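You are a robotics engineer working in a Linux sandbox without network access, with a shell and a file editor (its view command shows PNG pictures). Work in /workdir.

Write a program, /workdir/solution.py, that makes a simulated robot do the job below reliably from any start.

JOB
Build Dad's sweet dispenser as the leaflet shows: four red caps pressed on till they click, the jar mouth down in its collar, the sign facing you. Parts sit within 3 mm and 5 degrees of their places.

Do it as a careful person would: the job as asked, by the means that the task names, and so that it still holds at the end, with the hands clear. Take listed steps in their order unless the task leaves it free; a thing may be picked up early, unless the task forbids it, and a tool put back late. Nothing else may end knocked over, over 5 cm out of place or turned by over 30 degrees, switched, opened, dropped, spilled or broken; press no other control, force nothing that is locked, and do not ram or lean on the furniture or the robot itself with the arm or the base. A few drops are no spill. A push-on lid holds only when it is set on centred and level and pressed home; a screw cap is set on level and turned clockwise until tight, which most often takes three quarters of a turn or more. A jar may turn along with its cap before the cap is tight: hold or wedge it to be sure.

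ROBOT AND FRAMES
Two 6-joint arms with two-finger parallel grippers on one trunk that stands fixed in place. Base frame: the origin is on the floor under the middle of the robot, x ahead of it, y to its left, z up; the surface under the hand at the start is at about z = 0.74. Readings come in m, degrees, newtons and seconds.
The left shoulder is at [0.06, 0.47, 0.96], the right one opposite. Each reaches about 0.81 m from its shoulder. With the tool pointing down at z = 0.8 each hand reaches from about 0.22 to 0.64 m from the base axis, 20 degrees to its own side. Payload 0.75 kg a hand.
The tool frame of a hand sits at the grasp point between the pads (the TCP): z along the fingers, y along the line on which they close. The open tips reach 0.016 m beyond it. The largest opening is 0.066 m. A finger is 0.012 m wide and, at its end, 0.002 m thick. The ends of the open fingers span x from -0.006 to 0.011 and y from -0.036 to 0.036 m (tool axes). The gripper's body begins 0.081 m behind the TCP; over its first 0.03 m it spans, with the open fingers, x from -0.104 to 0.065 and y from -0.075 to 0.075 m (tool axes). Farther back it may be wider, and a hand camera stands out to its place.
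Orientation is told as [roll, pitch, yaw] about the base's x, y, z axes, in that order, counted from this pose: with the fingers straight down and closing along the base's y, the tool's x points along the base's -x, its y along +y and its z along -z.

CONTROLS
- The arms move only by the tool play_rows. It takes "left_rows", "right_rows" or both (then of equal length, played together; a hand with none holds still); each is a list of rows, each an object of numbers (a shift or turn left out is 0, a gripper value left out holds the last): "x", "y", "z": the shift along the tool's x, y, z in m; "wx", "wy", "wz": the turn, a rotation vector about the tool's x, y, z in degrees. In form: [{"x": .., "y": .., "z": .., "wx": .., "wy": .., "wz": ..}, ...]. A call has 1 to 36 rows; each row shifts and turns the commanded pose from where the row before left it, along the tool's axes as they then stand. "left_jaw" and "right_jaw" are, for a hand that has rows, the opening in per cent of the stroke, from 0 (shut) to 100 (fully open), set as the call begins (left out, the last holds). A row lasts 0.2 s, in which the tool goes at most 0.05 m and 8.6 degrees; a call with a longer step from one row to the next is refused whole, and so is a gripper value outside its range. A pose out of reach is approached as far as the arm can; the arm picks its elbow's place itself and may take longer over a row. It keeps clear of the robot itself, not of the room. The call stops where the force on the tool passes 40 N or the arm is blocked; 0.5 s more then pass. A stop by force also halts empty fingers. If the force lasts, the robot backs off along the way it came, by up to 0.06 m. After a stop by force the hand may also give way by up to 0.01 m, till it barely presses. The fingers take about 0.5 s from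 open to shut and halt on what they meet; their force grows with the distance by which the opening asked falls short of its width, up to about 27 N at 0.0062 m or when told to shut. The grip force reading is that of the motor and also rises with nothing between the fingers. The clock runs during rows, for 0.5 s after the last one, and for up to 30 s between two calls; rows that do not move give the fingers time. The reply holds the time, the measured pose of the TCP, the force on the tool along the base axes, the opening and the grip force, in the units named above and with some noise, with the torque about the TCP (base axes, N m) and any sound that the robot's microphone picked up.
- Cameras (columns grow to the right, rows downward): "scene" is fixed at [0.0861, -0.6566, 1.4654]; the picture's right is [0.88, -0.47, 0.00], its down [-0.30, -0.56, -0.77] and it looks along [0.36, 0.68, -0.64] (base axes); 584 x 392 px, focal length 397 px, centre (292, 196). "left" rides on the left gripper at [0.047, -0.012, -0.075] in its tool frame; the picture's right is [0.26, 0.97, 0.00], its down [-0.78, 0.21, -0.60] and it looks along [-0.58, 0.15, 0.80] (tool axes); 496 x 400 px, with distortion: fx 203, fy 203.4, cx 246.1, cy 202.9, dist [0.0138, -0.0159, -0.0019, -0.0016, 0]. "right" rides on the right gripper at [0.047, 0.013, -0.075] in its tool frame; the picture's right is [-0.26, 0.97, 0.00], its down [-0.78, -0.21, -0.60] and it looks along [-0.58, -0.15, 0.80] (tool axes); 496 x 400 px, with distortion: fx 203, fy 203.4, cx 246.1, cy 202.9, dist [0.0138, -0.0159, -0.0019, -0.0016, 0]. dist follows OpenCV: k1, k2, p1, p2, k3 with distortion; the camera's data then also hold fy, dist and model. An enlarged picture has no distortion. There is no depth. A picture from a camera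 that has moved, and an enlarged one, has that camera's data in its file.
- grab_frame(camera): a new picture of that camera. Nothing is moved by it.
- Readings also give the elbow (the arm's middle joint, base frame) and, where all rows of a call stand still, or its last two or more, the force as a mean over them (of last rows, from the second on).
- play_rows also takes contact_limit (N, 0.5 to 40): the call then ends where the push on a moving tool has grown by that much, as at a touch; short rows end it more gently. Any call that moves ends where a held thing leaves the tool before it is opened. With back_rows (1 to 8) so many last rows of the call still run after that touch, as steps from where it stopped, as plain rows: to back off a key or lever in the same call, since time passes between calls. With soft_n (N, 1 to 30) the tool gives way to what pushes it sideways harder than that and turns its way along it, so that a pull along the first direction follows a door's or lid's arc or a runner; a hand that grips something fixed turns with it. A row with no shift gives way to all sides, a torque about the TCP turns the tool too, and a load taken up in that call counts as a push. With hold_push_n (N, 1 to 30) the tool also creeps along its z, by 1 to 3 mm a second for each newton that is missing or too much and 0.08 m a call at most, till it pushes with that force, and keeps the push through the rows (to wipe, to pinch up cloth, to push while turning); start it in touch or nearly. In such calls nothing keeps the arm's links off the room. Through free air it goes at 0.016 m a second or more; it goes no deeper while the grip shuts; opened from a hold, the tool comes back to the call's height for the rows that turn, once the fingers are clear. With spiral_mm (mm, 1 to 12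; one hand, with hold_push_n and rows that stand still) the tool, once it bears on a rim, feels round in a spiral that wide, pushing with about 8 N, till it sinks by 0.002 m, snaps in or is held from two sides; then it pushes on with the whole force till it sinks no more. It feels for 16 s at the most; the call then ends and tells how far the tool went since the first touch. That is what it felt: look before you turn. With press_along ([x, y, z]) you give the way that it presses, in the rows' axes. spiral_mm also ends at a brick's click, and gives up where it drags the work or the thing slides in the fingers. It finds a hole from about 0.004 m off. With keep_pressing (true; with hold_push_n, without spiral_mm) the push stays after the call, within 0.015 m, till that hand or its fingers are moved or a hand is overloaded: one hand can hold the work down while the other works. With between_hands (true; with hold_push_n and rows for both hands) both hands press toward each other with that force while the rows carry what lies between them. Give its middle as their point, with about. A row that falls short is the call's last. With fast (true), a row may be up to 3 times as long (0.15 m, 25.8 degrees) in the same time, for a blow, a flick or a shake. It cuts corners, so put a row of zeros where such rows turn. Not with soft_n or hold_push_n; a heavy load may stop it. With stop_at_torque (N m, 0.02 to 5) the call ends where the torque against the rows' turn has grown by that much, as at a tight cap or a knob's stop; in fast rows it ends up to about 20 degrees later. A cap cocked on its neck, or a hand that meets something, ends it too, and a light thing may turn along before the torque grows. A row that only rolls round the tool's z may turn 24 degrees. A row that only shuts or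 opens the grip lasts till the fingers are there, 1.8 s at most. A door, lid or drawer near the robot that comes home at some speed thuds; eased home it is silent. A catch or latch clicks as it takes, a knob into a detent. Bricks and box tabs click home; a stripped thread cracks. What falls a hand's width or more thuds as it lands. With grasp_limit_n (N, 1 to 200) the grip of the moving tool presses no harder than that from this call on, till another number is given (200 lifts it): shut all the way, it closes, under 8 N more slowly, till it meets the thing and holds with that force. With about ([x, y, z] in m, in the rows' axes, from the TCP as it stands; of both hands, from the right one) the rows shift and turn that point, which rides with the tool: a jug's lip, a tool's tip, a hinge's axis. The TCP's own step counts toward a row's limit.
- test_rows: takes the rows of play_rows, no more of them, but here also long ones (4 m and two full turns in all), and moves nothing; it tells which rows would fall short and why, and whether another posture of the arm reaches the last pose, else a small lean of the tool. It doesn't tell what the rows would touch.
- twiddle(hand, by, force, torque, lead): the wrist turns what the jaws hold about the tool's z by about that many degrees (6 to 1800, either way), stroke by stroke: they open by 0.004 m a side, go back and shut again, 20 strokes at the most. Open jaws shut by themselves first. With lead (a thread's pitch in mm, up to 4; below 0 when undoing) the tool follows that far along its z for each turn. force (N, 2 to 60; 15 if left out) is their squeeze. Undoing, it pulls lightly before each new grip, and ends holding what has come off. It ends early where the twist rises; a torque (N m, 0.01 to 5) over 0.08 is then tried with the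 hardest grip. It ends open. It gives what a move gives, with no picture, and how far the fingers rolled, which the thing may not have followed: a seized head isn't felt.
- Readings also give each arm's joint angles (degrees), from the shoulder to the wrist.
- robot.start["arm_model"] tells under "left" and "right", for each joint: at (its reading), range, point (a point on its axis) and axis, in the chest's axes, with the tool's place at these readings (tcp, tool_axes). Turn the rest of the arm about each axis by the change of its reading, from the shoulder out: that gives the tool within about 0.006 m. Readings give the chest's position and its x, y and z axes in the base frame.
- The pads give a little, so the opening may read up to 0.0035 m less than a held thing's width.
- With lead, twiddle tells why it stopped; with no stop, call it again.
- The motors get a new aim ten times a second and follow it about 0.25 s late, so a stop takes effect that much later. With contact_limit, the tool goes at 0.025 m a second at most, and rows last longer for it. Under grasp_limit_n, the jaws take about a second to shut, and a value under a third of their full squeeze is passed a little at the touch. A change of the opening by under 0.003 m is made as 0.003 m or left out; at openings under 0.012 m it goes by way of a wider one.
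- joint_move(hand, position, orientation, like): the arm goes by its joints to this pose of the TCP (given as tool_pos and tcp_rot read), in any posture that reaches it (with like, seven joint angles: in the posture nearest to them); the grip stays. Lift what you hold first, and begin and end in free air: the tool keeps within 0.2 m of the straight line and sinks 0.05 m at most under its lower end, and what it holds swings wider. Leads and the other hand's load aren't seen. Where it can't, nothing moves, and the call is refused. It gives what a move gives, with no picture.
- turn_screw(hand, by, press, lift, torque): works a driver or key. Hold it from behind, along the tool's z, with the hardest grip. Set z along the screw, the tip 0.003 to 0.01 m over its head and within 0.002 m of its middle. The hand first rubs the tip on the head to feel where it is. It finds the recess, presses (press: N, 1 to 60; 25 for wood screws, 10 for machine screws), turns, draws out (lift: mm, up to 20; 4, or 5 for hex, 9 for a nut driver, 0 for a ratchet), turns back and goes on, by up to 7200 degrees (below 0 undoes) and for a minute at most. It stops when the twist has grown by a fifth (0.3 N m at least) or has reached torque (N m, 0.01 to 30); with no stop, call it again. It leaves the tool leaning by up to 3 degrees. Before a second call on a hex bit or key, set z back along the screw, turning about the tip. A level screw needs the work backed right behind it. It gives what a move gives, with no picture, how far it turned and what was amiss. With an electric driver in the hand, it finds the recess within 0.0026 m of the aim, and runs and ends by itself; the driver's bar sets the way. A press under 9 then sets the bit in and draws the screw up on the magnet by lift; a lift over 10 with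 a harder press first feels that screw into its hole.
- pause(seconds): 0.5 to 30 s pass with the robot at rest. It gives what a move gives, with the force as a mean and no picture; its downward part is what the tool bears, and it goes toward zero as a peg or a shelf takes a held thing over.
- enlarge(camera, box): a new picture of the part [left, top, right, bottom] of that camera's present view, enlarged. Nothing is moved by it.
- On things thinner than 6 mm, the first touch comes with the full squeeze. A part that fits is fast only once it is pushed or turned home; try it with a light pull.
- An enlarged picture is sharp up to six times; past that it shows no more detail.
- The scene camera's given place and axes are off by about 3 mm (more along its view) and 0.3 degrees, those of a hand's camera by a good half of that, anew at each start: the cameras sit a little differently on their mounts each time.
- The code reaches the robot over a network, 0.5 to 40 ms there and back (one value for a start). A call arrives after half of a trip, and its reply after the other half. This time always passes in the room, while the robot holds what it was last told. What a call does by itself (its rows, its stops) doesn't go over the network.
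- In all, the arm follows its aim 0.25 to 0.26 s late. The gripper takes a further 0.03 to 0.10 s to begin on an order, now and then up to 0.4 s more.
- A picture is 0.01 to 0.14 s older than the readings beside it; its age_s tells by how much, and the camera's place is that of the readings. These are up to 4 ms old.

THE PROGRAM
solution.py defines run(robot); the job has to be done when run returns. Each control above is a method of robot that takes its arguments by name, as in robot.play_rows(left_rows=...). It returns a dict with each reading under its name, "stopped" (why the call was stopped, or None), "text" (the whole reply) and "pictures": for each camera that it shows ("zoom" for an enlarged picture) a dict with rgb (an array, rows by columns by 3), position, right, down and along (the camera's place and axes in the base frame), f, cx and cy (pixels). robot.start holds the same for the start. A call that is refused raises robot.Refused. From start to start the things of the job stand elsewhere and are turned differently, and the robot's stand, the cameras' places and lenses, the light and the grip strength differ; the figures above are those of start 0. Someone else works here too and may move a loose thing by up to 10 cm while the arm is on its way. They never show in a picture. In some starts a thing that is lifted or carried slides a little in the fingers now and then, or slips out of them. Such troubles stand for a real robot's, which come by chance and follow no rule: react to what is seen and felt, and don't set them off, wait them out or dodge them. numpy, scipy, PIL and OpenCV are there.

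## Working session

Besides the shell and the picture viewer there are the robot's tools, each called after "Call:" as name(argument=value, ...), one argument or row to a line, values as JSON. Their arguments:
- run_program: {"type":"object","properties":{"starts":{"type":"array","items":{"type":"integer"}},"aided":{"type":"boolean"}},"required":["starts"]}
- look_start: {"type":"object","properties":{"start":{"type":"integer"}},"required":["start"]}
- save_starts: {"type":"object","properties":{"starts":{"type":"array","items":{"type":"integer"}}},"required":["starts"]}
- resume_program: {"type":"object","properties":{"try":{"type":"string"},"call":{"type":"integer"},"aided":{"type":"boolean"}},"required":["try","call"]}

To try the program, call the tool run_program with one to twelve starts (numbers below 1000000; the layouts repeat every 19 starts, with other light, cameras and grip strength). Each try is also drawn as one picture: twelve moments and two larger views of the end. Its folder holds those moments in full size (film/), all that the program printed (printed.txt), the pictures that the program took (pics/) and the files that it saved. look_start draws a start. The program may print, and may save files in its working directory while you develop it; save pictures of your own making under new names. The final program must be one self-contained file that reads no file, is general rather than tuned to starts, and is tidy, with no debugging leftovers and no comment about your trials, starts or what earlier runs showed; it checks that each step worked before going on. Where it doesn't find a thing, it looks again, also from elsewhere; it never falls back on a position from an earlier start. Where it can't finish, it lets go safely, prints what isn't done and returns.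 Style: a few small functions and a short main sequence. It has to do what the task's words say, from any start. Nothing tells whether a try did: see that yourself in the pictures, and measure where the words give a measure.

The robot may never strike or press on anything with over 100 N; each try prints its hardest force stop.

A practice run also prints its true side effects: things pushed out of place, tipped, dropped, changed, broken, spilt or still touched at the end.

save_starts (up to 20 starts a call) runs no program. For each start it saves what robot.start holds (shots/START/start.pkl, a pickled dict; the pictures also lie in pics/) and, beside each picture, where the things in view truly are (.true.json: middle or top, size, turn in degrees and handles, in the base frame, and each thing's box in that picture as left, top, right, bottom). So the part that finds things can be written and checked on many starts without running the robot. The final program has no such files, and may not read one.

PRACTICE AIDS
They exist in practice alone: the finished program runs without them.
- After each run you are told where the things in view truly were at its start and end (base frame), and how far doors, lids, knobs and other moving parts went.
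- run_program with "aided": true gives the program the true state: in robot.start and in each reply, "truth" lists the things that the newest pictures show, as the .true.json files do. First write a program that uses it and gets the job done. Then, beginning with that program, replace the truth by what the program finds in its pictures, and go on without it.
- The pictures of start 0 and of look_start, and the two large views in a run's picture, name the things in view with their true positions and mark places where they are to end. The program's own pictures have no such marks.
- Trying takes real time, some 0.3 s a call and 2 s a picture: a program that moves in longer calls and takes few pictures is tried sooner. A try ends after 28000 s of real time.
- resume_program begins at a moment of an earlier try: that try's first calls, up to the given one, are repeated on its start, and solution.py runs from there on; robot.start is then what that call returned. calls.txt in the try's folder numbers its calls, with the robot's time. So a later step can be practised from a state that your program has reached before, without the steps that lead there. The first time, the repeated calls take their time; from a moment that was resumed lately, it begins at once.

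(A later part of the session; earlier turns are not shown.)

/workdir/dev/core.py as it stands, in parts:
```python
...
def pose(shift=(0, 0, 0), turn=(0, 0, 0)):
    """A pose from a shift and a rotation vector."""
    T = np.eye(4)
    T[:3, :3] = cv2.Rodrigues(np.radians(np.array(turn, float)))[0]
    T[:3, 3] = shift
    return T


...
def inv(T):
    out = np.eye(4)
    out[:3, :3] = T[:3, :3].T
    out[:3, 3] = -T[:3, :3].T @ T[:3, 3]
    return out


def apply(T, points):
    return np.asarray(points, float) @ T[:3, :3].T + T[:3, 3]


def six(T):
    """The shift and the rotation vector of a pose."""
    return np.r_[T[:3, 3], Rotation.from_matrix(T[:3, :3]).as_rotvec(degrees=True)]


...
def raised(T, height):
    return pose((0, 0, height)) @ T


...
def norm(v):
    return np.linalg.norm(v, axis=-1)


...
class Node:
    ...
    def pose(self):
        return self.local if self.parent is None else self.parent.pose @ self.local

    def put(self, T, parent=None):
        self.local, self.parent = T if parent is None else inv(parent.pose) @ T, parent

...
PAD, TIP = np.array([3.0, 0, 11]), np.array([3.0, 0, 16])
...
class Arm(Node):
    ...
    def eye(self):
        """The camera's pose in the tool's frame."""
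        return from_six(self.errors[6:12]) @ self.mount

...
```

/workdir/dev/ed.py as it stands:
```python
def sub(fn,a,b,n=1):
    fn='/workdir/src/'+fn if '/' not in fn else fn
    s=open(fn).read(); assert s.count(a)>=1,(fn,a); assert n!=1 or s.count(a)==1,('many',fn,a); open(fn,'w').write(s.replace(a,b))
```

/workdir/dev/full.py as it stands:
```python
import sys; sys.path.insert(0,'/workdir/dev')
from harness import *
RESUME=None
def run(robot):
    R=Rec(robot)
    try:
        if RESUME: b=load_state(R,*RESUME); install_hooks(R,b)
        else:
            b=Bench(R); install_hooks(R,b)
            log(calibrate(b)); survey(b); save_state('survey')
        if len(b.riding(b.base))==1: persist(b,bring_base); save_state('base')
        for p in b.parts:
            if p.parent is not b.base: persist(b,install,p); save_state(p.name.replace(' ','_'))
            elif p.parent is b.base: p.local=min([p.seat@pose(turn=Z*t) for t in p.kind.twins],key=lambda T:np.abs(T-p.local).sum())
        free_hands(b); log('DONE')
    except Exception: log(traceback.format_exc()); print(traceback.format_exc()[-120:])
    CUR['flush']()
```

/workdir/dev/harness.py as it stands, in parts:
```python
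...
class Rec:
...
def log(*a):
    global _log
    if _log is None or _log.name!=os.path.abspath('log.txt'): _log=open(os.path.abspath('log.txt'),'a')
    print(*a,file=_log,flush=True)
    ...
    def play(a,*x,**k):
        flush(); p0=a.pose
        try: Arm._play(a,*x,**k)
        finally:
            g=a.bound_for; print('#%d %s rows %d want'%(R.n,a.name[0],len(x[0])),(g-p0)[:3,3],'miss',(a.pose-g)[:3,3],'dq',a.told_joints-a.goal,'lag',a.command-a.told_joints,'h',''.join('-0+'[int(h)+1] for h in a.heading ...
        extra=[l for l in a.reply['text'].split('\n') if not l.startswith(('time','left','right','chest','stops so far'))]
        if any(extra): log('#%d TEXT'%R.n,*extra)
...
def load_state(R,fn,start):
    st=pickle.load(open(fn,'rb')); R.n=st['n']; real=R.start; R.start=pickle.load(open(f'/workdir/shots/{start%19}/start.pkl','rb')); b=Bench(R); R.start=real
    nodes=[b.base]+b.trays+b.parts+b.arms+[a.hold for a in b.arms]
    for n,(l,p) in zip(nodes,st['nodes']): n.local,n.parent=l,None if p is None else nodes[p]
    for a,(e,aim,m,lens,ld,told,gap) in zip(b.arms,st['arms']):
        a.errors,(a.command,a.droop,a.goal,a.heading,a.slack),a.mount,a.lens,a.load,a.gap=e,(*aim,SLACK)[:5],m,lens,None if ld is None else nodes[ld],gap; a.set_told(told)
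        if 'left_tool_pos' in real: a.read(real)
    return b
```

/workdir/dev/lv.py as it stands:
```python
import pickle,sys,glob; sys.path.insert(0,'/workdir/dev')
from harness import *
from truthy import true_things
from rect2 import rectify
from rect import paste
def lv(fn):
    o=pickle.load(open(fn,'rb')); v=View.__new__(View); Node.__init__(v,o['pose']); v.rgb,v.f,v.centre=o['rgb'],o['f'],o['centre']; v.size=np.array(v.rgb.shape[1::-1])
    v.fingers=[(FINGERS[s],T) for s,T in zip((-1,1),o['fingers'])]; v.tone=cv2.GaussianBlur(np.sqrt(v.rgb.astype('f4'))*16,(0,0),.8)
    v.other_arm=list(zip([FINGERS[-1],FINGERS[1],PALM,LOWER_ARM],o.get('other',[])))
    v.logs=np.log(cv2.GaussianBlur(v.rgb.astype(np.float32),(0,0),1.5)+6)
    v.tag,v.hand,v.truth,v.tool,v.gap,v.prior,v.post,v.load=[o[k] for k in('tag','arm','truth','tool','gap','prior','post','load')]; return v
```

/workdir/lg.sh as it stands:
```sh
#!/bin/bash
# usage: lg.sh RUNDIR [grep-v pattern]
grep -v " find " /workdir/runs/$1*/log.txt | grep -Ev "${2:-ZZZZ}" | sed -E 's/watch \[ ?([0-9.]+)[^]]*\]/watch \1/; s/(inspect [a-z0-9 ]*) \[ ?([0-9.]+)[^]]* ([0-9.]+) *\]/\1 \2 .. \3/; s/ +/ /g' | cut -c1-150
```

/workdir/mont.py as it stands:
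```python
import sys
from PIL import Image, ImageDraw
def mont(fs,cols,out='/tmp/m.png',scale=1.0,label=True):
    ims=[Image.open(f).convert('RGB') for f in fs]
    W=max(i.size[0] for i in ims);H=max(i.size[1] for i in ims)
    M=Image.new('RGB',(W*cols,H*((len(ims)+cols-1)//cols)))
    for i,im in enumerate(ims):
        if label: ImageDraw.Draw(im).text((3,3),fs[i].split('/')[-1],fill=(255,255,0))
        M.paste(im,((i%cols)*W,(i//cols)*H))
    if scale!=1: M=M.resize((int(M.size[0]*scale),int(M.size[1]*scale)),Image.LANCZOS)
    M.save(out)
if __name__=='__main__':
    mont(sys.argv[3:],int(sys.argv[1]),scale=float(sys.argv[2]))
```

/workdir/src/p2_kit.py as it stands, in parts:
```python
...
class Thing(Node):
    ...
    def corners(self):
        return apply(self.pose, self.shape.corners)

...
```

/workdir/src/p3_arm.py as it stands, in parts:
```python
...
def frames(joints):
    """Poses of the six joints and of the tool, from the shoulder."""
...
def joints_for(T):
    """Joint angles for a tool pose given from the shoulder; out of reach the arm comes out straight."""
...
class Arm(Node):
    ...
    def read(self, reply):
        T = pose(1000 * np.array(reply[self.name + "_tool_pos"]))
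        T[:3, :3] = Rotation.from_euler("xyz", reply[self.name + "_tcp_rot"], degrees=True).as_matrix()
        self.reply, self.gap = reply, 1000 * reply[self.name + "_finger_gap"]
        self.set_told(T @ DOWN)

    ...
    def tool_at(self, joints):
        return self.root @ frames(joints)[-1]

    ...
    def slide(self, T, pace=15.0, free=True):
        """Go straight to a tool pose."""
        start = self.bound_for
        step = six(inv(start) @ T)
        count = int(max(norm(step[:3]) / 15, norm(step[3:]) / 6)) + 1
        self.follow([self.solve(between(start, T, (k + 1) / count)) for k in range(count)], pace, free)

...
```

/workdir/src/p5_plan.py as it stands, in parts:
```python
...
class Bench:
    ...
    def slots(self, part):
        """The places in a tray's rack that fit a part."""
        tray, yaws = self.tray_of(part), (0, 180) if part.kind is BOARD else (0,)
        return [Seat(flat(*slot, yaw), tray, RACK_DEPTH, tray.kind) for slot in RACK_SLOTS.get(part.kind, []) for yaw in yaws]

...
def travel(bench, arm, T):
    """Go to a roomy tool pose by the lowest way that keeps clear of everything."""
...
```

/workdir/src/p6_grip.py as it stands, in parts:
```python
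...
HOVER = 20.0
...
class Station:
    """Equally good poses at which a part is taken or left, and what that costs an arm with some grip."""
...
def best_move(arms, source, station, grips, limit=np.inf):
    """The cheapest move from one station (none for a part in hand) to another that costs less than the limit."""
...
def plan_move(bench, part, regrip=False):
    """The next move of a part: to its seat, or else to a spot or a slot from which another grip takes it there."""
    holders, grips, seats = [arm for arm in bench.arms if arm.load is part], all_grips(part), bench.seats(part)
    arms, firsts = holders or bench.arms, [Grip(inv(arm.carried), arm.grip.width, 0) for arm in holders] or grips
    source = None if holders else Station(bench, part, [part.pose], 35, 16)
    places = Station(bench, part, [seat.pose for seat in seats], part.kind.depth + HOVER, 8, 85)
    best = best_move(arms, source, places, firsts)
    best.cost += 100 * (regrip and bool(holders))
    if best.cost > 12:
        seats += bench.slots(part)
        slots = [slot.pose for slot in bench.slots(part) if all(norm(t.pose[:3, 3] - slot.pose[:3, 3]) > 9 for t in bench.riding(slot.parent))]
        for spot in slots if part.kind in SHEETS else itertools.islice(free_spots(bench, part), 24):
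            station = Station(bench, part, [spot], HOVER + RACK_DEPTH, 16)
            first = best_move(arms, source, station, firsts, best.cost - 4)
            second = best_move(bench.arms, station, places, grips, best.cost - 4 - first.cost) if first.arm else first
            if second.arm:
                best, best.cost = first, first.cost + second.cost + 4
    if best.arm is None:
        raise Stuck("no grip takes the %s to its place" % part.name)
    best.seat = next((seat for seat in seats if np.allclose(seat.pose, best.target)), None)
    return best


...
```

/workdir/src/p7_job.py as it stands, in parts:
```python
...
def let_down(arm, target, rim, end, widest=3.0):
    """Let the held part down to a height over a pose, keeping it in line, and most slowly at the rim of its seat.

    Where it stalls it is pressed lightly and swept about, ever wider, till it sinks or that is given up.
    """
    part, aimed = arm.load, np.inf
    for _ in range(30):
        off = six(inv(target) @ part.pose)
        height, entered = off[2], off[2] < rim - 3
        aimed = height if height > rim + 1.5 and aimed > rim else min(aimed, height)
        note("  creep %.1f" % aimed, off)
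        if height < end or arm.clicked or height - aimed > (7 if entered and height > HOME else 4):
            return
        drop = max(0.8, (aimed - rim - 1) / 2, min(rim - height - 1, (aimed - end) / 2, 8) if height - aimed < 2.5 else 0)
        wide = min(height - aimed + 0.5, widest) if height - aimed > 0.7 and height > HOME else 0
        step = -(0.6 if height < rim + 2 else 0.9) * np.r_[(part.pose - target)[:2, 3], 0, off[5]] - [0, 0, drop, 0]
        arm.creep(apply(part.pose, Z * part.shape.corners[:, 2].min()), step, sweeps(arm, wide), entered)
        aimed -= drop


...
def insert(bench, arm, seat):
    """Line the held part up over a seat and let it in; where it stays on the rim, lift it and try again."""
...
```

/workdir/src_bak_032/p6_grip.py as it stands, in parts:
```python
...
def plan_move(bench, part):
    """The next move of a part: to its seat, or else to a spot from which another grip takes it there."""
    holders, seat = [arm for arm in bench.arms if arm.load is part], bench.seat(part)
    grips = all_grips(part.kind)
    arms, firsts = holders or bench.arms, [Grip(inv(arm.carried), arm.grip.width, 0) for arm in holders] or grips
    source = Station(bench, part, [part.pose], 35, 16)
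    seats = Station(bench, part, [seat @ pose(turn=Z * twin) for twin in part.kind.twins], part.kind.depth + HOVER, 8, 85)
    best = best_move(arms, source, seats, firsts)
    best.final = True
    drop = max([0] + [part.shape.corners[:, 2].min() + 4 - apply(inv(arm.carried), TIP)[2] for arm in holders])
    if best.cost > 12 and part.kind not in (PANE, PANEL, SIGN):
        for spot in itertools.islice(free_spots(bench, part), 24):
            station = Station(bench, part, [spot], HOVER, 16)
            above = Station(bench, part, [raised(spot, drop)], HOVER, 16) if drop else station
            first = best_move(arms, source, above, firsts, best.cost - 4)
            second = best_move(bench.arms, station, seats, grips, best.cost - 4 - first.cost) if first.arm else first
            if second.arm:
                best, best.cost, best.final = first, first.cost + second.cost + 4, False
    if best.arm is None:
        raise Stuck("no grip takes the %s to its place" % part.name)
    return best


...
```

```bash
cd /workdir && python3 - <<'E'
import sys,re; sys.path.insert(0,'dev')
from ed import sub
sub('p7_job.py','''    part, aimed = arm.load, np.inf
    for _ in range(30):
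        off = six(inv(target) @ part.pose)
        height, entered = off[2], off[2] < rim - 3
        aimed = height if height > rim + 1.5 and aimed > rim else min(aimed, height)
''','''    part, aimed, slack = arm.load, np.inf, 7.0
    for _ in range(30):
        off = six(inv(target) @ part.pose)
        height, entered = off[2], off[2] < rim - 3
        taken_up = np.clip(height - aimed, 0, slack) if height > rim + 1.5 else 0
        aimed, slack = min(aimed + taken_up, height), slack - taken_up
''')
sub('p6_grip.py','''            first = best_move(arms, source, station, firsts, best.cost - 4)
''','''            above = Station(bench, part, [raised(spot, drop)], HOVER, 16) if drop else station
            first = best_move(arms, source, above, firsts, best.cost - 4)
''')
sub('p6_grip.py','''        seats += bench.slots(part)
''','''        drop = max([0] + [part.shape.corners[:, 2].min() + 4 - apply(inv(arm.carried), TIP)[2] for arm in holders])
        seats += bench.slots(part)
''')
sub('dev/harness.py','''        if 'left_tool_pos' in real: a.read(real)
''','''        if 'left_tool_pos' in real: a.read(real)
    for p in b.parts:
        if p.parent is None and p.local is not None:
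            for s in b.slots(p):
                if norm(six(inv(s.pose)@p.pose))<9: p.put(s.pose,s.parent); break
''')
E
cat > res.sh <<'E'
#!/bin/bash
# res.sh RUNDIR TAG : make solution.py resume from that state; prints the call number
S=${1##*start}; sed "s#^RESUME=None#RESUME=(\"/workdir/runs/$1/state_$2.pkl\",$S)#" dev/full.py > solution.py; grep "== state $2 " runs/$1/log.txt
E
chmod +x res.sh; python3 build.py; ./res.sh 032_start48 drum; python3 dev/drysol.py; grep -c . /tmp/dry/log.txt; grep -E "plan|STUCK" /tmp/dry/log.txt
```

```text
1729 lines
== state drum call 237 time 531.2 401.5 cpu 48
#734  watch 2 9.0 [0. 0. 0. 0. 0. 0.] at [ 0.   0.   1.3 -0.1 -0.2 -0. ] rise 1.4
#734   creep 1.3 [ 0.   0.   1.3 -0.1 -0.2 -0. ]
#735   creep 0.5 [-0.1  0.   0.5 -0.1 -0.2  0. ]
#737   align [9.] [0. 0. 0. 0. 0. 0.]
#737   align [9.] [0. 0. 0. 0. 0. 0.]
#737   in hand [9.] [0. 0. 0. 0. 0. 0.]
#737  watch 2 9.0 [0. 0. 0. 0. 0. 0.] at [-0.1  0.   0.5 -0.1 -0.2  0. ] rise 0.6
#743   align [9.] [0. 0. 0. 0. 0. 0.]
#743   align [9.] [0. 0. 0. 0. 0. 0.]
#743 inspect sign [9.] [0. 0. 0. 0. 0. 0.]
== state sign call 743 time 0.0 0.0 cpu 26
DONE
493
#237 plan acrylic pane right True 4.2 [  -4.4    0.    55.8   -0.  -160.    -0. ]
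#298 plan back panel right True 12.6 [  -4.4    0.    55.8   -0.  -160.    -0. ]
#351 plan top plate right True 5.8 [   6.4   -1.7   29.3  -20.9 -158.8   -3.7]
#407 plan cap 1 right True 12.3 [   0.9   -0.2   19.9 -173.3   22.8   30.5]
#452 plan cap 2 right False 9.9 [  -0.3    1.    19.9 -137.6  105.6   12. ]
#481 plan cap 2 left True 3.5 [  -1.7   -6.4   17.8 -131.9 -101.2  -23.3]
#527 plan cap 3 right True 6.7 [   6.6   -0.    17.8   -0.  -160.    -0. ]
#573 plan cap 4 right True 3.1 [ -6.4   1.7  17.8 173.3 -22.8  30.5]
#620 plan jar right True 4.2 [   0.     9.4   80.5  104.1 -104.1   37.9]
#667 plan dish left True 3.4 [   7.8    2.1   21.    19.6 -148.9    5.3]
#705 plan sign right True 3.8 [   8.1    0.    41.    -0.  -150.    -0. ]
```

Call:
resume_program(
  try="032_start48",
  call=237,
)

```text
start 48: the program ran to its end; ended at 2859 s after 961 calls; force stops 0; side effects: none; picture: runs/034_start48/film.png
truly, at the start (base frame, m): oak dispenser base middle [0.604, -0.049, 0.759], turned -93.0 degrees; sweet chute middle [0.598, 0.178, 0.765], turned -88.0 degrees; grooved side board middle [0.595, 0.293, 0.816], turned -88.0 degrees; grooved side board middle [0.593, 0.363, 0.816], turned -88.0 degrees; dosing drum middle [0.451, 0.207, 0.773], turned -88.0 degrees; dispenser panel middle [0.63, -0.32, 0.78], turned -90.0 degrees; acrylic pane middle [0.63, -0.412, 0.78], turned -90.0 degrees; collared top plate middle [0.45, -0.24, 0.759], turned -90.0 degrees; upturned glass jar middle [0.454, -0.411, 0.793], turned 96.0 degrees; sweet dish middle [0.453, 0.324, 0.755], turned -139.0 degrees; chalkboard sign middle [0.63, -0.228, 0.773], turned -90.0 degrees; dowel cap middle [0.56, -0.212, 0.754], turned -90.0 degrees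; dowel cap middle [0.486, -0.32, 0.754], turned -112.0 degrees; dowel cap middle [0.56, -0.272, 0.754], turned -90.0 degrees; dowel cap middle [0.523, -0.356, 0.754], turned 116.0 degrees; fittings tray middle [0.525, -0.32, 0.751], turned -90.0 degrees
truly, at the end (base frame, m): oak dispenser base middle [0.408, -0.005, 0.759], turned -93.0 degrees; sweet chute middle [0.434, -0.006, 0.789], turned -93.0 degrees; grooved side board middle [0.438, -0.058, 0.836], turned 94.0 degrees; grooved side board middle [0.435, 0.03, 0.824], turned -93.0 degrees; dosing drum middle [0.437, -0.029, 0.853], turned -87.0 degrees; dispenser panel middle [0.583, -0.403, 0.748], turned -82.0 degrees; acrylic pane middle [0.402, -0.014, 0.827], turned -85.0 degrees; collared top plate middle [0.449, -0.24, 0.759], turned -90.0 degrees; upturned glass jar middle [0.453, -0.41, 0.793], turned 96.0 degrees; sweet dish middle [0.454, 0.324, 0.755], turned -139.0 degrees; chalkboard sign middle [0.629, -0.228, 0.773], turned -90.0 degrees; dowel cap middle [0.522, -0.355, 0.754], turned 116.0 degrees; woodwork tray middle [0.528, 0.261, 0.759], turned -88.0 degrees
n search
    raise Stuck("the %s is not to be found" % thing.name, thing)
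core.Stuck: the back panel is not to be found
```

```bash
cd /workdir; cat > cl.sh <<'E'
#!/bin/bash
# compact log: cl.sh RUN [from] [to] ; creeps on one line
./lg.sh $1 "${4:-align|lower| gap}" | awk -v a=${2:-0} -v b=${3:-99999} '{n=substr($1,2)+0; if($1 ~ /^#/) cur=n} cur<a||cur>b{next} /creep/{gsub(/[\[\]]/," "); printf "%s|%.0f,%.0f,%s ",$3,$4,$5,$6; c=1; next} {if(c) print ""; c=0; print}' | sed -E 's/-0\.? /0 /g; s/-0,/0,/g; s/\. / /g'
E
chmod +x cl.sh; ./cl.sh 034_start48 0 400
```

```text
#237 plan acrylic pane right True 4.2 [ -4.4 0 55.8 0 -160 0 ]
#244 grasp acrylic pane [-0.3 0.9 0.5 0.1 -0.2 0.2]
#250 in hand [9.] [-1.5 0.4 -0.5 -0.4 0.1 -0.6]
#250 watch 2 9.6 [-2 0.4 -0.8 -0.4 0.5 -0.7] at [ 3.3 -11.7 100.5 2 0.4 0.5] rise 100.8
#253 in hand [8 3.6 5.5 3.5 8.5 8.7 8.5] [ 0.4 0.5 0.5 0.6 -1.7 1.3]
#253 watch 2 9.3 [-0.1 0.4 0.1 0.5 -1.4 2.2] at [ 0.4 -1.7 68.7 -1.2 -2.1 -1.5] rise 69.8
68.7|0,-2,68.7 68.3|0,0,68.3 66.5|-1,1,66.5 62.3|1,-3,62.3 61.2|1,-2,61.2 60.4|-1,0,61.4 59.6|-1,0,61 58.8|-1,2,60.9 58.0|-1,-1,61.1 57.2|0,0,61.2 
#264 in hand [9.4] [ 0.3 -0.1 -0.4 0 0 0.5]
#264 watch 2 9.4 [ 0.4 -0.2 -0.1 -0.1 0 1.1] at [-2.1 -0.4 61.7 -1.9 -2.5 -1.5] rise 63.0
#269 in hand [9.4] [ 0.2 0.2 -0.4 -0.1 1.2 -0.8]
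#269 watch 2 9.3 [0 0.2 -0.3 0 1.1 -1.1] at [ 1.6 0.2 76.2 0.7 1.6 0.6] rise 77.1
76.2|2,0,76.2 73.8|2,-1,73.8 68.1|1,0,68.1 62.7|1,-1,62.7 61.1|1,0,61.1 60.3|-2,1,61.4 59.5|-1,1,61.1 58.7|0,0,60.4 57.9|1,0,59.8 57.1|2,0,58.3 56.3|-1,1,58.6 55.5|0,0,57.7 54.7|1,0,56.6 53.9|0,0,57.3 53.1|0,0,56.2 
#285 in hand [9.2] [ 0.4 0.1 -0.1 0.3 1.1 -0.5]
#285 watch 2 9.3 [ 0.3 0.1 0 0.4 1.1 -0.7] at [-1.1 0.4 56.3 -1.2 3.2 1.1] rise 58.0
56.3|-1,0,56.3 53.6|-1,1,56.6 52.8|2,-1,52.8 46.6|-2,1,52.5 45.8|3,0,47.5 37.8|-1,0,41.7 37.0|1,0,39.9 36.2|1,0,37.8 28.2|0,0,35.9 
#295 in hand [8.4] [-0.3 -0.2 0.5 -0.4 -0.9 0.7]
#295 watch 2 9.1 [ 0.1 -0.2 0.5 -0.6 -1.2 1 ] at [-0.3 -0.6 35.3 -1.4 2.7 -0.9] rise 36.7
#300 in hand [8.7] [ 0.2 0.2 -0.2 0.4 -0.2 -0.3]
#300 watch 2 9.2 [-0.5 0.2 -0.3 0.4 0.4 -0.5] at [ 4.3 1.7 81.5 -0.5 0.7 0.1] rise 81.9
81.5|4,2,81.5 78.3|4,5,80.9 69.6|0,1,75.1 
#304 in hand [9.1] [ 0.2 -0.1 0.3 0 0.8 -0.2]
#304 watch 2 9.2 [ 0.1 -0.1 0.4 0 0.6 -0.2] at [-0.6 0.5 74.7 -2 2.6 -0.2] rise 76.1
#309 in hand [9.1] [0 0.1 0.1 0.1 -0.5 -0.3]
#309 watch 2 9.2 [-0.2 0 0.2 0.1 -0.6 -0.3] at [ 5.7 1.5 81.8 -0.1 -0.3 0.4] rise 82.0
81.8|6,2,81.8 78.4|4,7,83.5 
#312 in hand [9.3] [ 0.3 0.1 0.3 0.4 0.5 -0.4]
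#312 watch 2 9.2 [ 0.3 0 0.7 0.2 -0.2 -0.2] at [ 2.3 6.1 82.8 -0.3 0.9 -0.5] rise 83.3
#317 in hand [9.4] [-0.2 -0.1 0.2 -0.3 1.4 0.3]
#317 watch 2 9.3 [-0.3 -0.1 0.3 -0.4 1.3 0.6] at [ 1.7 2 82.9 0.1 2 -0.7] rise 84.0
82.9|2,2,82.9 79.0|2,5,82.7 70.0|0,1,75.9 
#322 in hand [9.] [ 0.4 0.2 -1.3 0.1 -0.4 -0.4]
#322 watch 2 9.3 [ 0.3 0.1 -1.3 0 -0.8 -0.3] at [ 0 1.3 77 -1.1 2.1 0.3] rise 78.1
#327 in hand [9.5] [-0.1 0.1 0.1 0.2 -0.2 -0.3]
#327 watch 2 9.3 [-0.3 0.1 0.4 0.1 -0.4 -0.2] at [ 5.2 1.8 83.7 -0.2 0.5 0.2] rise 83.9
83.7|5,2,83.7 79.3|6,6,81.8 70.2|0,-1,74.9 
#331 in hand [9.2] [ 0.3 -0.1 -0.3 -0.1 0.8 0 ]
#331 watch 2 9.2 [ 0.2 -0.1 -0.2 -0.2 0.6 0.2] at [-0.2 -1.6 74.9 -2.3 2.6 -0.8] rise 76.3
#334 STUCK the acrylic pane does not go in
#341 plan acrylic pane right False 10.0 [ -6.5 -0.7 54.2 0.9 -161 -0.1]
#343 in hand [8.4] [0 -0.1 0.2 -0.2 -0.3 0.7]
#343 watch 1 9.4 [-0.3 -0.3 1.1 -0.4 -0.4 1.1] at [-15.2 -10.9 22.4 -1.8 -0.7 -1 ] rise 23.0
#345 in hand [9.5] [ 0.1 -0.1 -0.5 0.5 -0.1 -0.3]
#345 watch 1 9.7 [ 0.2 0.1 -0.9 0.6 -0.1 -0.6] at [ 1.6 1.2 25 0 -0.2 0.8] rise 25.1
25.0|2,1,25 22.2|0,1,22.2 15.9|0,-2,15.9 14.5|0,-1,14.5 14.5|0,0,14.5 13.9|0,1,13.9 13.5|-1,1,13.5 11.5|-1,-1,11.5 10.7|0,-1,11.3 9.9|0,-1,11.2 7.4|2,-1,7.4 
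#356 in hand [9.5] [ 0.1 0.2 -0.4 -0.3 0.1 -0.2]
#356 watch 1 9.7 [ 0.2 0.2 -0.6 -0.3 0.1 -0.3] at [ 1.8 -0.5 8 -0.7 0 0.2] rise 8.1
8.0|2,0,8 5.0|0,1,8.5 4.2|1,-1,5 2.6|0,0,3.7 1.8|0,-1,2.7 1.0|0,0,3.2 0.2|1,1,1.1 -0.6|0,0,1.7 -1.4|0,0,1.5 -2.2|0,1,1.2 -3.0|0,1,1.2 
#367 in hand [9.1] [-0.5 -0.1 1.1 -0.2 -1.3 0.3]
#367 watch 1 9.5 [-0.8 -0.3 2.3 -0.4 -1.7 0.5] at [ 1.3 -0.1 -1.5 -0.3 -0.8 -0.8] rise -1.0
#372 inspect acrylic pane [9.5] [-0.6 -0.4 -1.1 0.3 0.5 0.1]
#372 plan acrylic pane right True 5.2 [-10.1 0 57.9 177.3 0 -31.3]
#380 grasp acrylic pane [-0.9 0 2.1 -0.5 -0.2 0.1]
#386 in hand [9.2] [-0.7 0.5 0.1 0.3 0.4 0.4]
#386 watch 2 9.3 [-0.9 0.7 -0.4 0.3 0 0.1] at [ 3.2 -10.6 104.4 1.5 -0.2 0.2] rise 104.6
#389 in hand [9.3] [ 0.1 0.1 -0.2 -0.2 -0.1 0 ]
#389 watch 2 9.3 [ 0.1 0.1 -0.5 -0.1 -0.2 0 ] at [ 1.8 -0.5 77 0 0.1 -0.3] rise 77.1
77.0|2,0,77 76.0|-3,0,78 64.4|0,1,64.4 62.7|0,0,62.8 61.8|0,0,62.7 61.0|-2,-1,61 60.2|-1,-1,60.8 59.4|-1,-1,60.2 58.4|0,0,58.4 57.4|0,0,57.4 56.6|0,0,57.3 55.8|-1,0,56.6 
```

```bash
cd /workdir && awk '{n=substr($1,2)+0} (n>=251&&n<=275)||(n>=296&&n<=320)' runs/034_start48/moves.txt | sed -E 's/ +/ /g; s/want.*miss/miss/; s/dq \[[^]]*\]//; s/gap.*F/F/' | cut -c1-170; python3 - <<'E'
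import sys; sys.path.insert(0,'/workdir/dev')
from lv import *
v=lv('/workdir/runs/034_start48/v/252.pkl'); print(joints_for(inv(pose((60,-470,960)))@v.tool))
E
python3 mont.py 2 0.8 runs/034_start48/v/{263,264}.jpg
```

```text
#251 r rows 9 miss [ 0.5 0.4 -3.8]  lag [-0.4 -0.2 0.5 0.7 -0.7 -0.5] h -+-+-- droop [-0.2 -0.4 0.2 0.4 -0.3 -0.4] slack [0.2 0.9 0.3] F [-10.9 -10.8 -2. ] 
#254 r rows 5 miss [ 0.6 1.2 -0.2]  lag [-0.2 -0.1 0.6 0.7 -0.5 -0.5] h -+-+-- droop [-0.2 -1.1 0.8 0.7 -0.7 -0.3] slack [0.2 0.9 0.3] F [-2.8 -3.7 0.2] 
#255 r rows 5 miss [ 0.7 0.8 -1.6]  lag [-0.2 0.2 0.4 0.7 -0. -0.6] h -+-+-- droop [-0.2 -1.1 0.8 0.7 -0.7 -0.3] slack [0.2 0.9 0.3] F [1.8 2.2 2.5] 
#256 r rows 5 miss [-1.1 0.6 -3.7]  lag [-0.2 0.1 0.3 0.4 -0.5 -0.4] h -+-+-- droop [-0.2 -1.1 0.8 0.7 -0.7 -0.3] slack [0.2 0.9 0.3] F [-6.4 -6.1 0. ] 
#257 r rows 5 miss [ 0.6 1.1 -0.8]  lag [-0.2 0.1 0.3 0.3 -0.8 -0.3] h -+-+-- droop [-0.2 -1.1 0.8 0.7 -0.7 -0.3] slack [0.2 0.9 0.3] F [-5.7 -7.9 -0.5] 
#258 r rows 5 miss [0.7 2.1 0.4]  lag [-0.2 0.2 0.3 0.3 -0.5 -0.3] h -+-+-- droop [-0.2 -1.1 0.8 0.7 -0.7 -0.3] slack [0.2 0.9 0.3] F [-3.5 -4.5 1.5] 
#259 r rows 21 miss [-0.6 1.1 0.1]  lag [-0.2 0.1 0.6 0.4 -0.7 -0.2] h -+-+-- droop [-0.2 -1.1 0.8 0.7 -0.7 -0.3] slack [0.2 0.9 0.3] F [-0.4 0.2 1.6] 
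#260 r rows 21 miss [0.9 1.1 0.1]  lag [-0.2 -0.1 1. 0.6 -0.7 -0.5] h -+-+-- droop [-0.2 -1.1 0.8 0.7 -0.7 -0.3] slack [0.2 0.9 0.3] F [-1.3 -2.2 2. ] 
#261 r rows 27 miss [-2.2 0.3 0.3]  lag [-0.1 -0.1 1.2 -0. -1. -0.3] h -+-+-- droop [-0.2 -1.1 0.8 0.7 -0.7 -0.3] slack [0.2 0.9 0.3] F [-4.2 -3.8 1.1] 
#262 r rows 27 miss [-1.5 -0.6 0.3]  lag [-0. 0. 1.2 0.2 -1.1 -0.3] h -+-+-- droop [-0.2 -1.1 0.8 0.7 -0.7 -0.3] slack [0.2 0.9 0.3] F [-3.8 -4.8 0.8] 
#265 r rows 3 miss [-2.7 0.9 0.4]  lag [-0.2 -1.1 0.8 0.6 -0.7 -0.4] h -+-+-- droop [-0.2 -1.1 0.8 0.7 -0.7 -0.3] slack [0.2 0.9 0.3] F [ 5.4 8.5 -0.3] 
#266 r rows 4 miss [-0.5 -0.4 4.2]  lag [-0.2 -1.3 -0. 0.5 -0.4 -0.1] h 0---++ droop [-0.2 -1.1 0.8 0.7 -0.7 -0.3] slack [0.2 0.9 0.3] F [ 1.8 1.8 -4.4] 
#267 r rows 5 miss [ 0.3 -2.1 4.9]  lag [-0.3 -1.1 0.5 0.7 -0.5 -0.8] h --++-- droop [-0.2 -1.1 0.8 0.7 -0.7 -0.3] slack [0.2 0.9 0.3] F [10.2 13.5 -0.7] 
#270 r rows 5 miss [-0.8 -1.7 2.5]  lag [-0.2 0.4 0.1 0.5 -0.5 -0.1] h --++-- droop [-0.2 -1.1 0.8 0.7 -0.7 -0.3] slack [0.2 0.9 0.3] F [-1.9 -1.6 1.1] 
#271 r rows 5 miss [ 1.2 1.9 -5.4]  lag [-0.2 0.5 0.1 0.7 -0.5 -0.1] h --++-- droop [-0.2 -1.1 0.8 0.7 -0.7 -0.3] slack [0.2 0.9 0.3] F [-3.2 -4. 1. ] 
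#272 r rows 5 miss [-0.1 0.5 -5.2]  lag [-0.2 0.3 0.1 0.6 -0.7 -0. ] h --++-- droop [-0.2 -1.1 0.8 0.7 -0.7 -0.3] slack [0.2 0.9 0.3] F [-9.7 -9.1 -0.4] 
#273 r rows 5 miss [ 0.3 0.3 -1.6]  lag [-0.2 0.2 0.2 0.8 -0.9 -0.1] h --++-- droop [-0.2 -1.1 0.8 0.7 -0.7 -0.3] slack [0.2 0.9 0.3] F [ -9. -10.6 -0.6] 
#274 r rows 5 miss [0.8 1.1 0.1]  lag [-0.1 0.2 0.4 0.6 -0.7 -0.1] h --++-- droop [-0.2 -1.1 0.8 0.7 -0.7 -0.3] slack [0.2 0.9 0.3] F [-2.2 -3. 0.5] 
#275 r rows 21 miss [ 0. -0.1 -0.2]  lag [-0. 0.1 0.6 0.5 -0.8 -0.5] h --++-- droop [-0.2 -1.1 0.8 0.7 -0.7 -0.3] slack [0.2 0.9 0.3] F [-2.9 -2.4 0.9] 
#296 r rows 4 miss [-1.7 -3.2 3.7]  lag [ 0. -0.5 0.6 0.5 -1.1 -0.2] h --++-- droop [-0.2 -1.1 0.8 0.7 -0.7 -0.3] slack [0.2 0.9 0.3] F [10.1 11.2 -1.7] 
#297 r rows 7 miss [-1.2 -3.7 12. ]  lag [ 0.3 -0.5 0.1 0.3 -1.6 0.1] h 0---++ droop [-0.2 -1.1 0.8 0.7 -0.7 -0.3] slack [0.2 0.9 0.3] F [ 0.5 0.8 -5.5] 
#298 r rows 5 miss [ 2.2 -5.5 10.1]  lag [ 0.6 1.1 -0. 0.3 -1.3 -0.2] h ++--++ droop [-0.2 -1.1 0.8 0.7 -0.7 -0.3] slack [0.2 0.9 0.3] F [ -8.8 -11.4 -1.2] 
#301 r rows 5 miss [ 4.8 -5.3 9.3]  lag [ 0.2 0.7 0.5 0.6 -1.2 0. ] h ++--++ droop [-0.2 -1.1 0.8 0.7 -0.7 -0.3] slack [0.2 0.9 0.3] F [2.9 4.8 2.3] 
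#302 r rows 33 miss [-3.6 1.9 -6.1]  lag [ 0.3 1. 0.4 0.4 -1.1 -0.2] h ++--++ droop [-0.2 -1.1 0.8 0.7 -0.7 -0.3] slack [0.2 0.9 0.3] F [3. 3.9 2.1] 
#305 r rows 4 miss [-1.7 -4. 5.3]  lag [ 0.1 -0.4 0.7 0.7 -1.7 -0.4] h ++--++ droop [-0.2 -1.1 0.8 0.7 -0.7 -0.3] slack [0.2 0.9 0.3] F [ 6.4 8.1 -1.6] 
#306 r rows 4 miss [-1.8 -3.6 13. ]  lag [ 0.3 -0.5 0.2 0.3 -1.7 0.2] h 0---++ droop [-0.2 -1.1 0.8 0.7 -0.7 -0.3] slack [0.2 0.9 0.3] F [-1.2 0.1 -5.5] 
#307 r rows 5 miss [ 1.8 -6.3 10.2]  lag [ 0.7 1.1 -0. 0.2 -1.5 0.6] h ++---+ droop [-0.2 -1.1 0.8 0.7 -0.7 -0.3] slack [0.2 0.9 0.3] F [ -8.8 -11.2 -2.1] 
#310 r rows 5 miss [ 6.8 -4.9 11.6]  lag [ 0.3 0.8 0.8 0.6 -1.5 0.2] h ++---+ droop [-0.2 -1.1 0.8 0.7 -0.7 -0.3] slack [0.2 0.9 0.3] F [2.8 2.4 2.6] 
#313 r rows 4 miss [-1.4 -4.3 3.7]  lag [ 0.2 -0.6 0.8 0.3 -1.4 -0.1] h ++---+ droop [-0.2 -1.1 0.8 0.7 -0.7 -0.3] slack [0.2 0.9 0.3] F [ 7.2 10.3 -0.8] 
#314 r rows 4 miss [-1.5 -0.7 11.4]  lag [ 0.2 -1.1 1. 0.6 -1.8 -0.3] h 0---++ droop [-0.2 -1.1 0.8 0.7 -0.7 -0.3] slack [0.2 0.9 0.3] F [ 1.4 2. -4.7] 
#315 r rows 7 miss [ 2.8 -3.9 11.9]  lag [ 0.6 0.9 1.3 0.3 -1.6 0.2] h +++--+ droop [-0.2 -1.1 0.8 0.7 -0.7 -0.3] slack [0.2 0.9 0.3] F [1. 1.4 3.6] 
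#318 r rows 6 miss [ 5.1 -4.6 11.4]  lag [ 0.1 0.7 0.6 0.6 -1.5 -0.5] h +++--+ droop [-0.2 -1.1 0.8 0.7 -0.7 -0.3] slack [0.2 0.9 0.3] F [-2.6 -2.5 0.3] 
#320 r rows 39 miss [-4.5 0.3 -7.4]  lag [ 0.3 1. 0.3 0.1 -1.2 0.1] h +++--+ droop [-0.2 -1.1 0.8 0.7 -0.7 -0.3] slack [0.2 0.9 0.3] F [1.6 1.4 1.5] 
[ 50.46  37.26  60.38  12.92  67.88 140.83]
```

View /tmp/m.png

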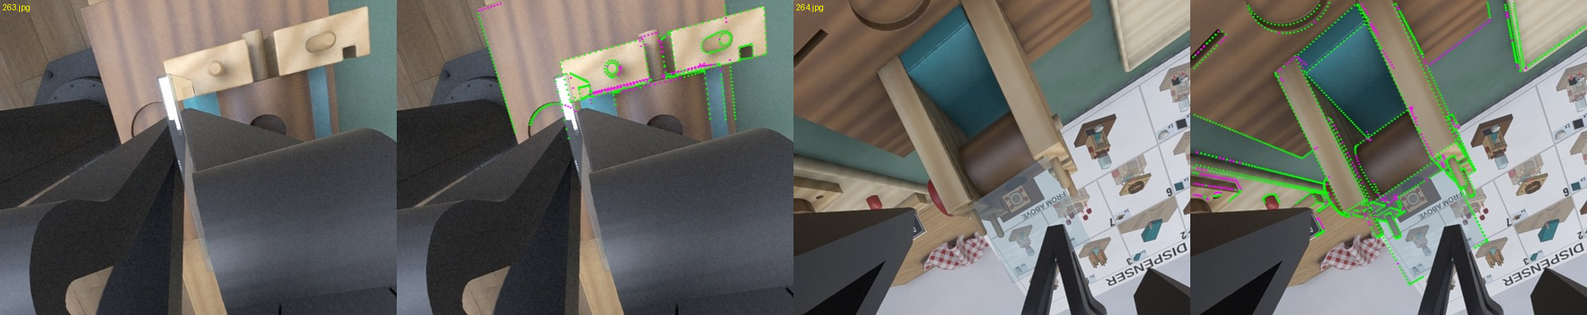

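```bash
cd /workdir && awk '{n=substr($1,2)+0} (n>=276&&n<=294)' runs/034_start48/moves.txt | sed -E 's/ +/ /g; s/want.*miss//; s/\[[^]]*\] dq \[[^]]*\]//; s/h [-+0]* droop.*F/F/' | cut -c1-120; echo; awk '{n=substr($1,2)+0} (n>=157&&n<=330)' runs/033_start38/moves.txt | sed -E 's/ +/ /g; s/want.*miss//; s/\[[^]]*\] dq \[[^]]*\]//; s/h [-+0]* droop.*F.*//; s/ r rows//; s/lag//' | awk 'NR%3==0' | paste - - - | cut -c1-170; sed -n 1,3p runs/034_start48/calls.txt | cut -c1-300; grep -n "^ *29[0-9]" runs/034_start48/calls.txt | cut -c1-200
```

```text
#276 r rows 21   lag [ 0. 0.1 0.6 0.5 -0.9 -0.4] F [-3.6 -4. 0. ] 
#277 r rows 27   lag [ 0.1 0.1 0.7 0.4 -1.2 -0.4] F [-6. -4.2 -0.5] 
#278 r rows 27   lag [ 0.2 0.2 0.5 0.3 -1.3 -0.2] F [-6.6 -7.1 -1.1] 
#279 r rows 21   lag [ 0.1 0.3 0.5 0.5 -0.9 -0.3] F [-3.5 -3. -0.1] 
#280 r rows 27   lag [ 0.2 0.2 0.5 0.4 -1.1 -0.2] F [-5.9 -6. -0.7] 
#281 r rows 27   lag [ 0.3 0.4 0.3 0.5 -1. -0. ] F [-4.8 -6.7 -0.2] 
#282 r rows 27   lag [ 0.3 0.4 0.5 0.4 -1.2 -0.2] F [-2.6 -2.2 0.8] 
#283 r rows 33   lag [ 0.3 0.4 0.4 0.4 -1. -0.1] F [0.7 0.5 0.9] 
#286 r rows 5   lag [ 0.3 0.6 0.6 0.4 -1. 0.1] F [-0.8 -1.7 1.7] 
#287 r rows 33   lag [ 0.4 0.5 0.1 0.4 -1. -0.1] F [-3.8 -4.7 -1.3] 
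#288 r rows 5   lag [ 0.4 0.8 0.7 0.2 -1.1 -0.1] F [1.7 2.4 3.6] 
#289 r rows 33   lag [ 0.4 0.6 0.4 0.7 -1.3 -0.3] F [-5.7 -8.5 -0.7] 
#290 r rows 27   lag [ 0.4 0.9 0.2 0.4 -0.8 -0. ] F [2.8 3.8 2.3] 
#291 r rows 33   lag [ 0.4 0.7 0.5 0.6 -1.4 -0.2] F [-2.8 -3.1 0.8] 
#292 r rows 33   lag [ 0.6 0.7 0.1 0.4 -1.1 -0.1] F [ 1.3 -0.1 0.7] 
#293 r rows 21   lag [ 0.4 1.2 0.4 0.6 -1.5 -0.3] F [-3.8 -3.7 1.3] 

#159 4    [-0.3 0.1 0.5 -0.4 -0.6 0.6] 	#164 5    [-0. -1.5 -0.5 0. -0.2 -0.3] 	#169 5    [ 0. 0.4 -0.1 -0. -0.4 0.2] 
#172 27    [ 0. 0.2 0.1 -0.4 -0.4 0.3] 	#175 27    [ 0. 0.3 -0.2 -0.4 -0.3 0.2] 	#178 27    [-0. 0.4 -0.1 -0.6 -0.6 0.4] 
#183 5    [-0.2 -0.9 -0.4 0. -0.8 -0.6] 	#188 5    [-0.1 0.8 0. -0.2 -0.7 -0. ] 	#191 5    [-0.1 1. 0. -0.3 -0.6 0.1] 
#194 6    [-0.1 0.8 0.1 -0.3 -0.7 0.3] 	#197 6    [-0.1 1. 0.1 -0.3 -1. 0.2] 	#200 6    [-0.1 1.2 0. -0.1 -1.1 0.4] 
#205 5    [-0.1 -1. -0.3 -0.2 -0.8 -0.4] 	#210 5    [-0.2 1.1 -0.1 -0.4 -0.7 0.1] 	#213 33    [-0.2 0.8 -0. -0.5 -0.4 0.3] 
#218 3    [-0.2 0.1 -0.3 -0.2 -0.5 -0.1] 	#223 4    [-0.8 1.1 -0.4 -0.1 -1.1 -0.2] 	#226 33    [-0.9 1.2 0.2 -0.1 -1.1 0.1] 
#231 4    [-0.9 -0.2 -0.1 -0.4 -0.9 -0.4] 	#236 5    [-0.3 1. -0.1 -0.5 -1.1 0.1] 	#239 27    [-0.3 0.9 0.3 -0.6 -1.5 0.5] 
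#242 5    [-0.3 1.1 -0.1 -0.4 -1.7 0.2] 	#245 5    [-0.3 1.2 -0.2 -0.2 -1.2 -0.2] 	#248 5    [-0.2 0.8 0.3 -0.5 -2.1 0.4] 
#253 3    [-0.3 0.6 -0. -0.6 -1.3 0.1] 	#258 4    [ 0.1 -0.6 1.6 -0.6 -2.4 0.9] 	#261 5    [-0.2 1.4 0.7 -0.8 -1.5 0.8] 
#264 6    [-0.2 1.7 1.1 -0.1 -2.2 1. ] 	#269 3    [-0.2 0.4 0.8 -0.6 -1.8 0.5] 	#274 4    [-0.7 1.1 0.4 -0.6 -1.6 0.3] 
#277 33    [-0.3 1.1 0.7 -0.8 -1.7 0.9] 	#282 5    [-0.4 -0.3 0.1 -0.7 -1.4 0.3] 	#287 4    [-1. 1.3 0.1 -0.8 -1.8 1.3] 
#292 3    [-0.5 0.5 0.1 -1. -1.5 0.8] 	#297 4    [-1. 1.5 -0.1 -0.5 -1.5 0. ] 	#300 27    [-0.5 1.3 0.2 -1. -1.3 0.8] 
#303 27    [-0.5 1.4 0.1 -1. -1.8 0.8] 	#308 5    [-0.6 0.3 -0.5 -0.6 -1.7 0.2] 	#313 5    [-0.6 2. -0.2 -0.7 -1.5 0.5] 
#316 5    [-0.6 1.8 -0.1 -0.6 -2. 0.6] 	#319 6    [-0.6 1.9 -0.1 -1. -1.9 0.6] 	#322 6    [-0.6 1.9 -0.1 -1.1 -2. 0.9] 
#327 4    [-1.1 0.1 0.6 -0.7 -1.9 0.6] 		
1 4.0 s play_rows
2 7.3 s play_rows
3 11.5 s play_rows
290:290 683.2 s play_rows
291:291 690.4 s play_rows
292:292 697.5 s play_rows
293:293 702.3 s play_rows
294:294 702.3 s enlarge
295:295 702.4 s enlarge
296:296 704.1 s play_rows
297:297 706.0 s play_rows
298:298 707.6 s play_rows
299:299 707.6 s enlarge
```

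```bash
cd /workdir && awk '{n=substr($1,2)+0} (n<=60)' runs/032_start48/moves.txt | sed -E 's/ +/ /g; s/dq \[[^]]*\] lag \[[^]]*\]//; s/slack.*//' | head -24 | cut -c1-150
cat > solution.py <<'E'
import sys; sys.path.insert(0,'/workdir/dev')
from harness import *
def run(robot):
    np.set_printoptions(precision=2)
    R=Rec(robot); b=load_state(R,'/workdir/runs/032_start48/state_drum.pkl',48); a=b.arms[1]
    T=a.tool_at(np.array([50.46,37.26,60.38,12.92,67.88,140.83])); travel(b,a,raised(T,120)); a.slide(raised(T,100),8)
    def show(tag): log(tag,a.command-a.told_joints,(a.shoulder@frames(a.command)[-1]-a.told)[:3,3])
    show('start'); c=a.command.copy()
    def reset(): a.play([c+[1,-2,-1,0,0,0]]*3+[c]*5)
    reset(); show('reset')
    for j in (3,4,5):
        for n in range(6):
            a.play([c+np.eye(6)[j]*0.9*np.sin(k*np.pi/3) for k in range(1,31)]+[c]*2)
        reset(); show('sweeps j%d'%j)
    for n in range(12): a.play([c]*3)
    reset(); show('still')
    for n in range(12): a.play([c+[0,0,0,0,.6,0]]*3); a.play([c]*3)
    reset(); show('pitch steps')
    for n in range(4):
        for k in list(range(1,6)): a.play([c+np.array([0,0,0,0,.12,0])*k]*3)
        a.play([c]*3)
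    reset(); show('small steps')
    for n in range(3):
        a.play([c+np.eye(6)[4]*5*np.sin(k*np.pi/3) for k in range(1,31)]+[c]*2)
    reset(); show('big sweeps')
    log(a.reply['text'])
E
```

```text
#1 l rows 17 want [ 6. 309.4 49.6] miss [-3.6 2. -1.8]  h +-+0++ droop [0. 0. 0. 0. 0. 0.] 
#2 r rows 14 want [ -89. -216.9 119.6] miss [-3.2 -1.1 1.5]  h --+0+- droop [0. 0. 0. 0. 0. 0.] 
#3 l rows 18 want [ 143.7 -340.7 -63.3] miss [-4.2 -9.8 -7.4]  h -+-+-+ droop [-1.2 1. -1.1 0.9 0.4 -0.8] 
#5 l rows 12 want [ 123. -48.2 -137.9] miss [ 2.6 2.8 -2.1]  h ++-+-+ droop [ 0.2 -0.6 0.2 0.1 -0.1 0.2] 
#7 l rows 17 want [-56.4 -73.8 -5.4] miss [-1.1 -4.5 2.9]  h -+-+++ droop [-0.3 -1.1 0.8 0.6 -0.8 -0.2] 
#9 l rows 11 want [53.4 75.5 15.1] miss [-0.2 5.3 -4.6]  h +-+--+ droop [-0. -1.1 1.4 0.6 -0.3 -0.6] 
#11 l rows 16 want [ 53.9 54. -18.9] miss [ 1.2 -0.8 0.1]  h ++--+- droop [-0.3 -1.1 0.8 0.5 -0.9 -0.2] 
#13 l rows 16 want [-12.3 8.5 -3.9] miss [-2.2 -0.9 -3.8]  h +++-+- droop [-0.1 -1. 0.5 0.1 -0. 0.2] 
#15 l rows 10 want [-44.5 -67.7 47. ] miss [-2.8 -4.2 3.5]  h ---+-- droop [-0. -1.4 0.6 0.1 -0.4 0.3] 
#17 l rows 17 want [-51.2 -47.6 -13.2] miss [ 3.2 -0.5 3.2]  h -+-+++ droop [ 0.4 -1.3 1.1 0.3 -0.7 0.2] 
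#19 l rows 24 want [-200.7 449. 192.4] miss [-7.8 6. -6.3]  h +-+-++ droop [ 0.1 -2. 3. 0.7 -1.6 -0.7] 
#20 r rows 20 want [ 284.1 324.8 -188.6] miss [ -3.4 4. -13.3]  h ++---- droop [ 0.6 1. -0.4 -0.5 0.1 0.4] 
#22 r rows 16 want [ 44.4 -65.1 -8.4] miss [ 3.4 -4.6 -4.4]  h -+++++ droop [-0. -0.6 0.3 -0.1 -0.4 0. ] 
#24 r rows 11 want [-100.6 47.8 0.9] miss [-6.9 1.2 6.7]  h +-+--+ droop [ 0.5 -1.6 1.4 -0.1 -0.9 -0.4] 
#26 r rows 17 want [-0.6 68.2 11.9] miss [ 2.4 2.9 -2.1]  h ++--+- droop [ 0.2 -0.2 0.3 -1.6 -1. 1.5] 
#28 r rows 16 want [-12.8 12.5 -0.6] miss [ 0.9 -0.2 -0.9]  h +++--- droop [-0.2 -0.8 0.5 0. -0.3 0. ] 
#30 r rows 10 want [ 63.7 -49.6 34.7] miss [ 1.1 -1.4 -0.6]  h ---+-- droop [-0.1 -1.1 1. -0.2 -0.6 0.2] 
#32 r rows 17 want [ 41.2 -90.5 -30.2] miss [ 0.4 -1.4 3.2]  h -+-+++ droop [-0. -1.2 1.1 0.1 -0.7 -0.3] 
#34 r rows 18 want [-314.3 -243. 193.1] miss [-2.2 0.2 -2.2]  h --+-++ droop [ 0.2 -0.8 0.8 -0.1 -0.6 -0.3] 
#35 l rows 16 want [ 162.4 -248.8 -33.8] miss [-2.7 -9.1 -7.7]  h -+-+++ droop [-1.3 0.5 -0. 0.9 -0. -1. ] 
#37 l rows 16 want [ 80.6 206.5 -3.9] miss [-2.9 1.8 0.1]  h +-+--- droop [-0.1 -0.6 0.1 0.3 0.2 -0.1] 
#39 l rows 22 want [ -27.8 -143.5 27.6] miss [ 0.9 -1.2 1.2]  h --++-+ droop [-0.5 -0.6 -0.1 0.7 -0.6 0.1] 
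#41 l rows 20 want [-205.2 188.7 23.3] miss [-1. 2.2 -0.2]  h +-+-+- droop [-0.5 -0.5 0. 0.9 -0.2 -0.1] 
#42 r rows 14 want [196.9 166.6 -34.1] miss [ 1.4 5.3 -3.8]  h ++--+- droop [ 0.8 0.3 -0.4 -0.9 0.5 0.5] 
```

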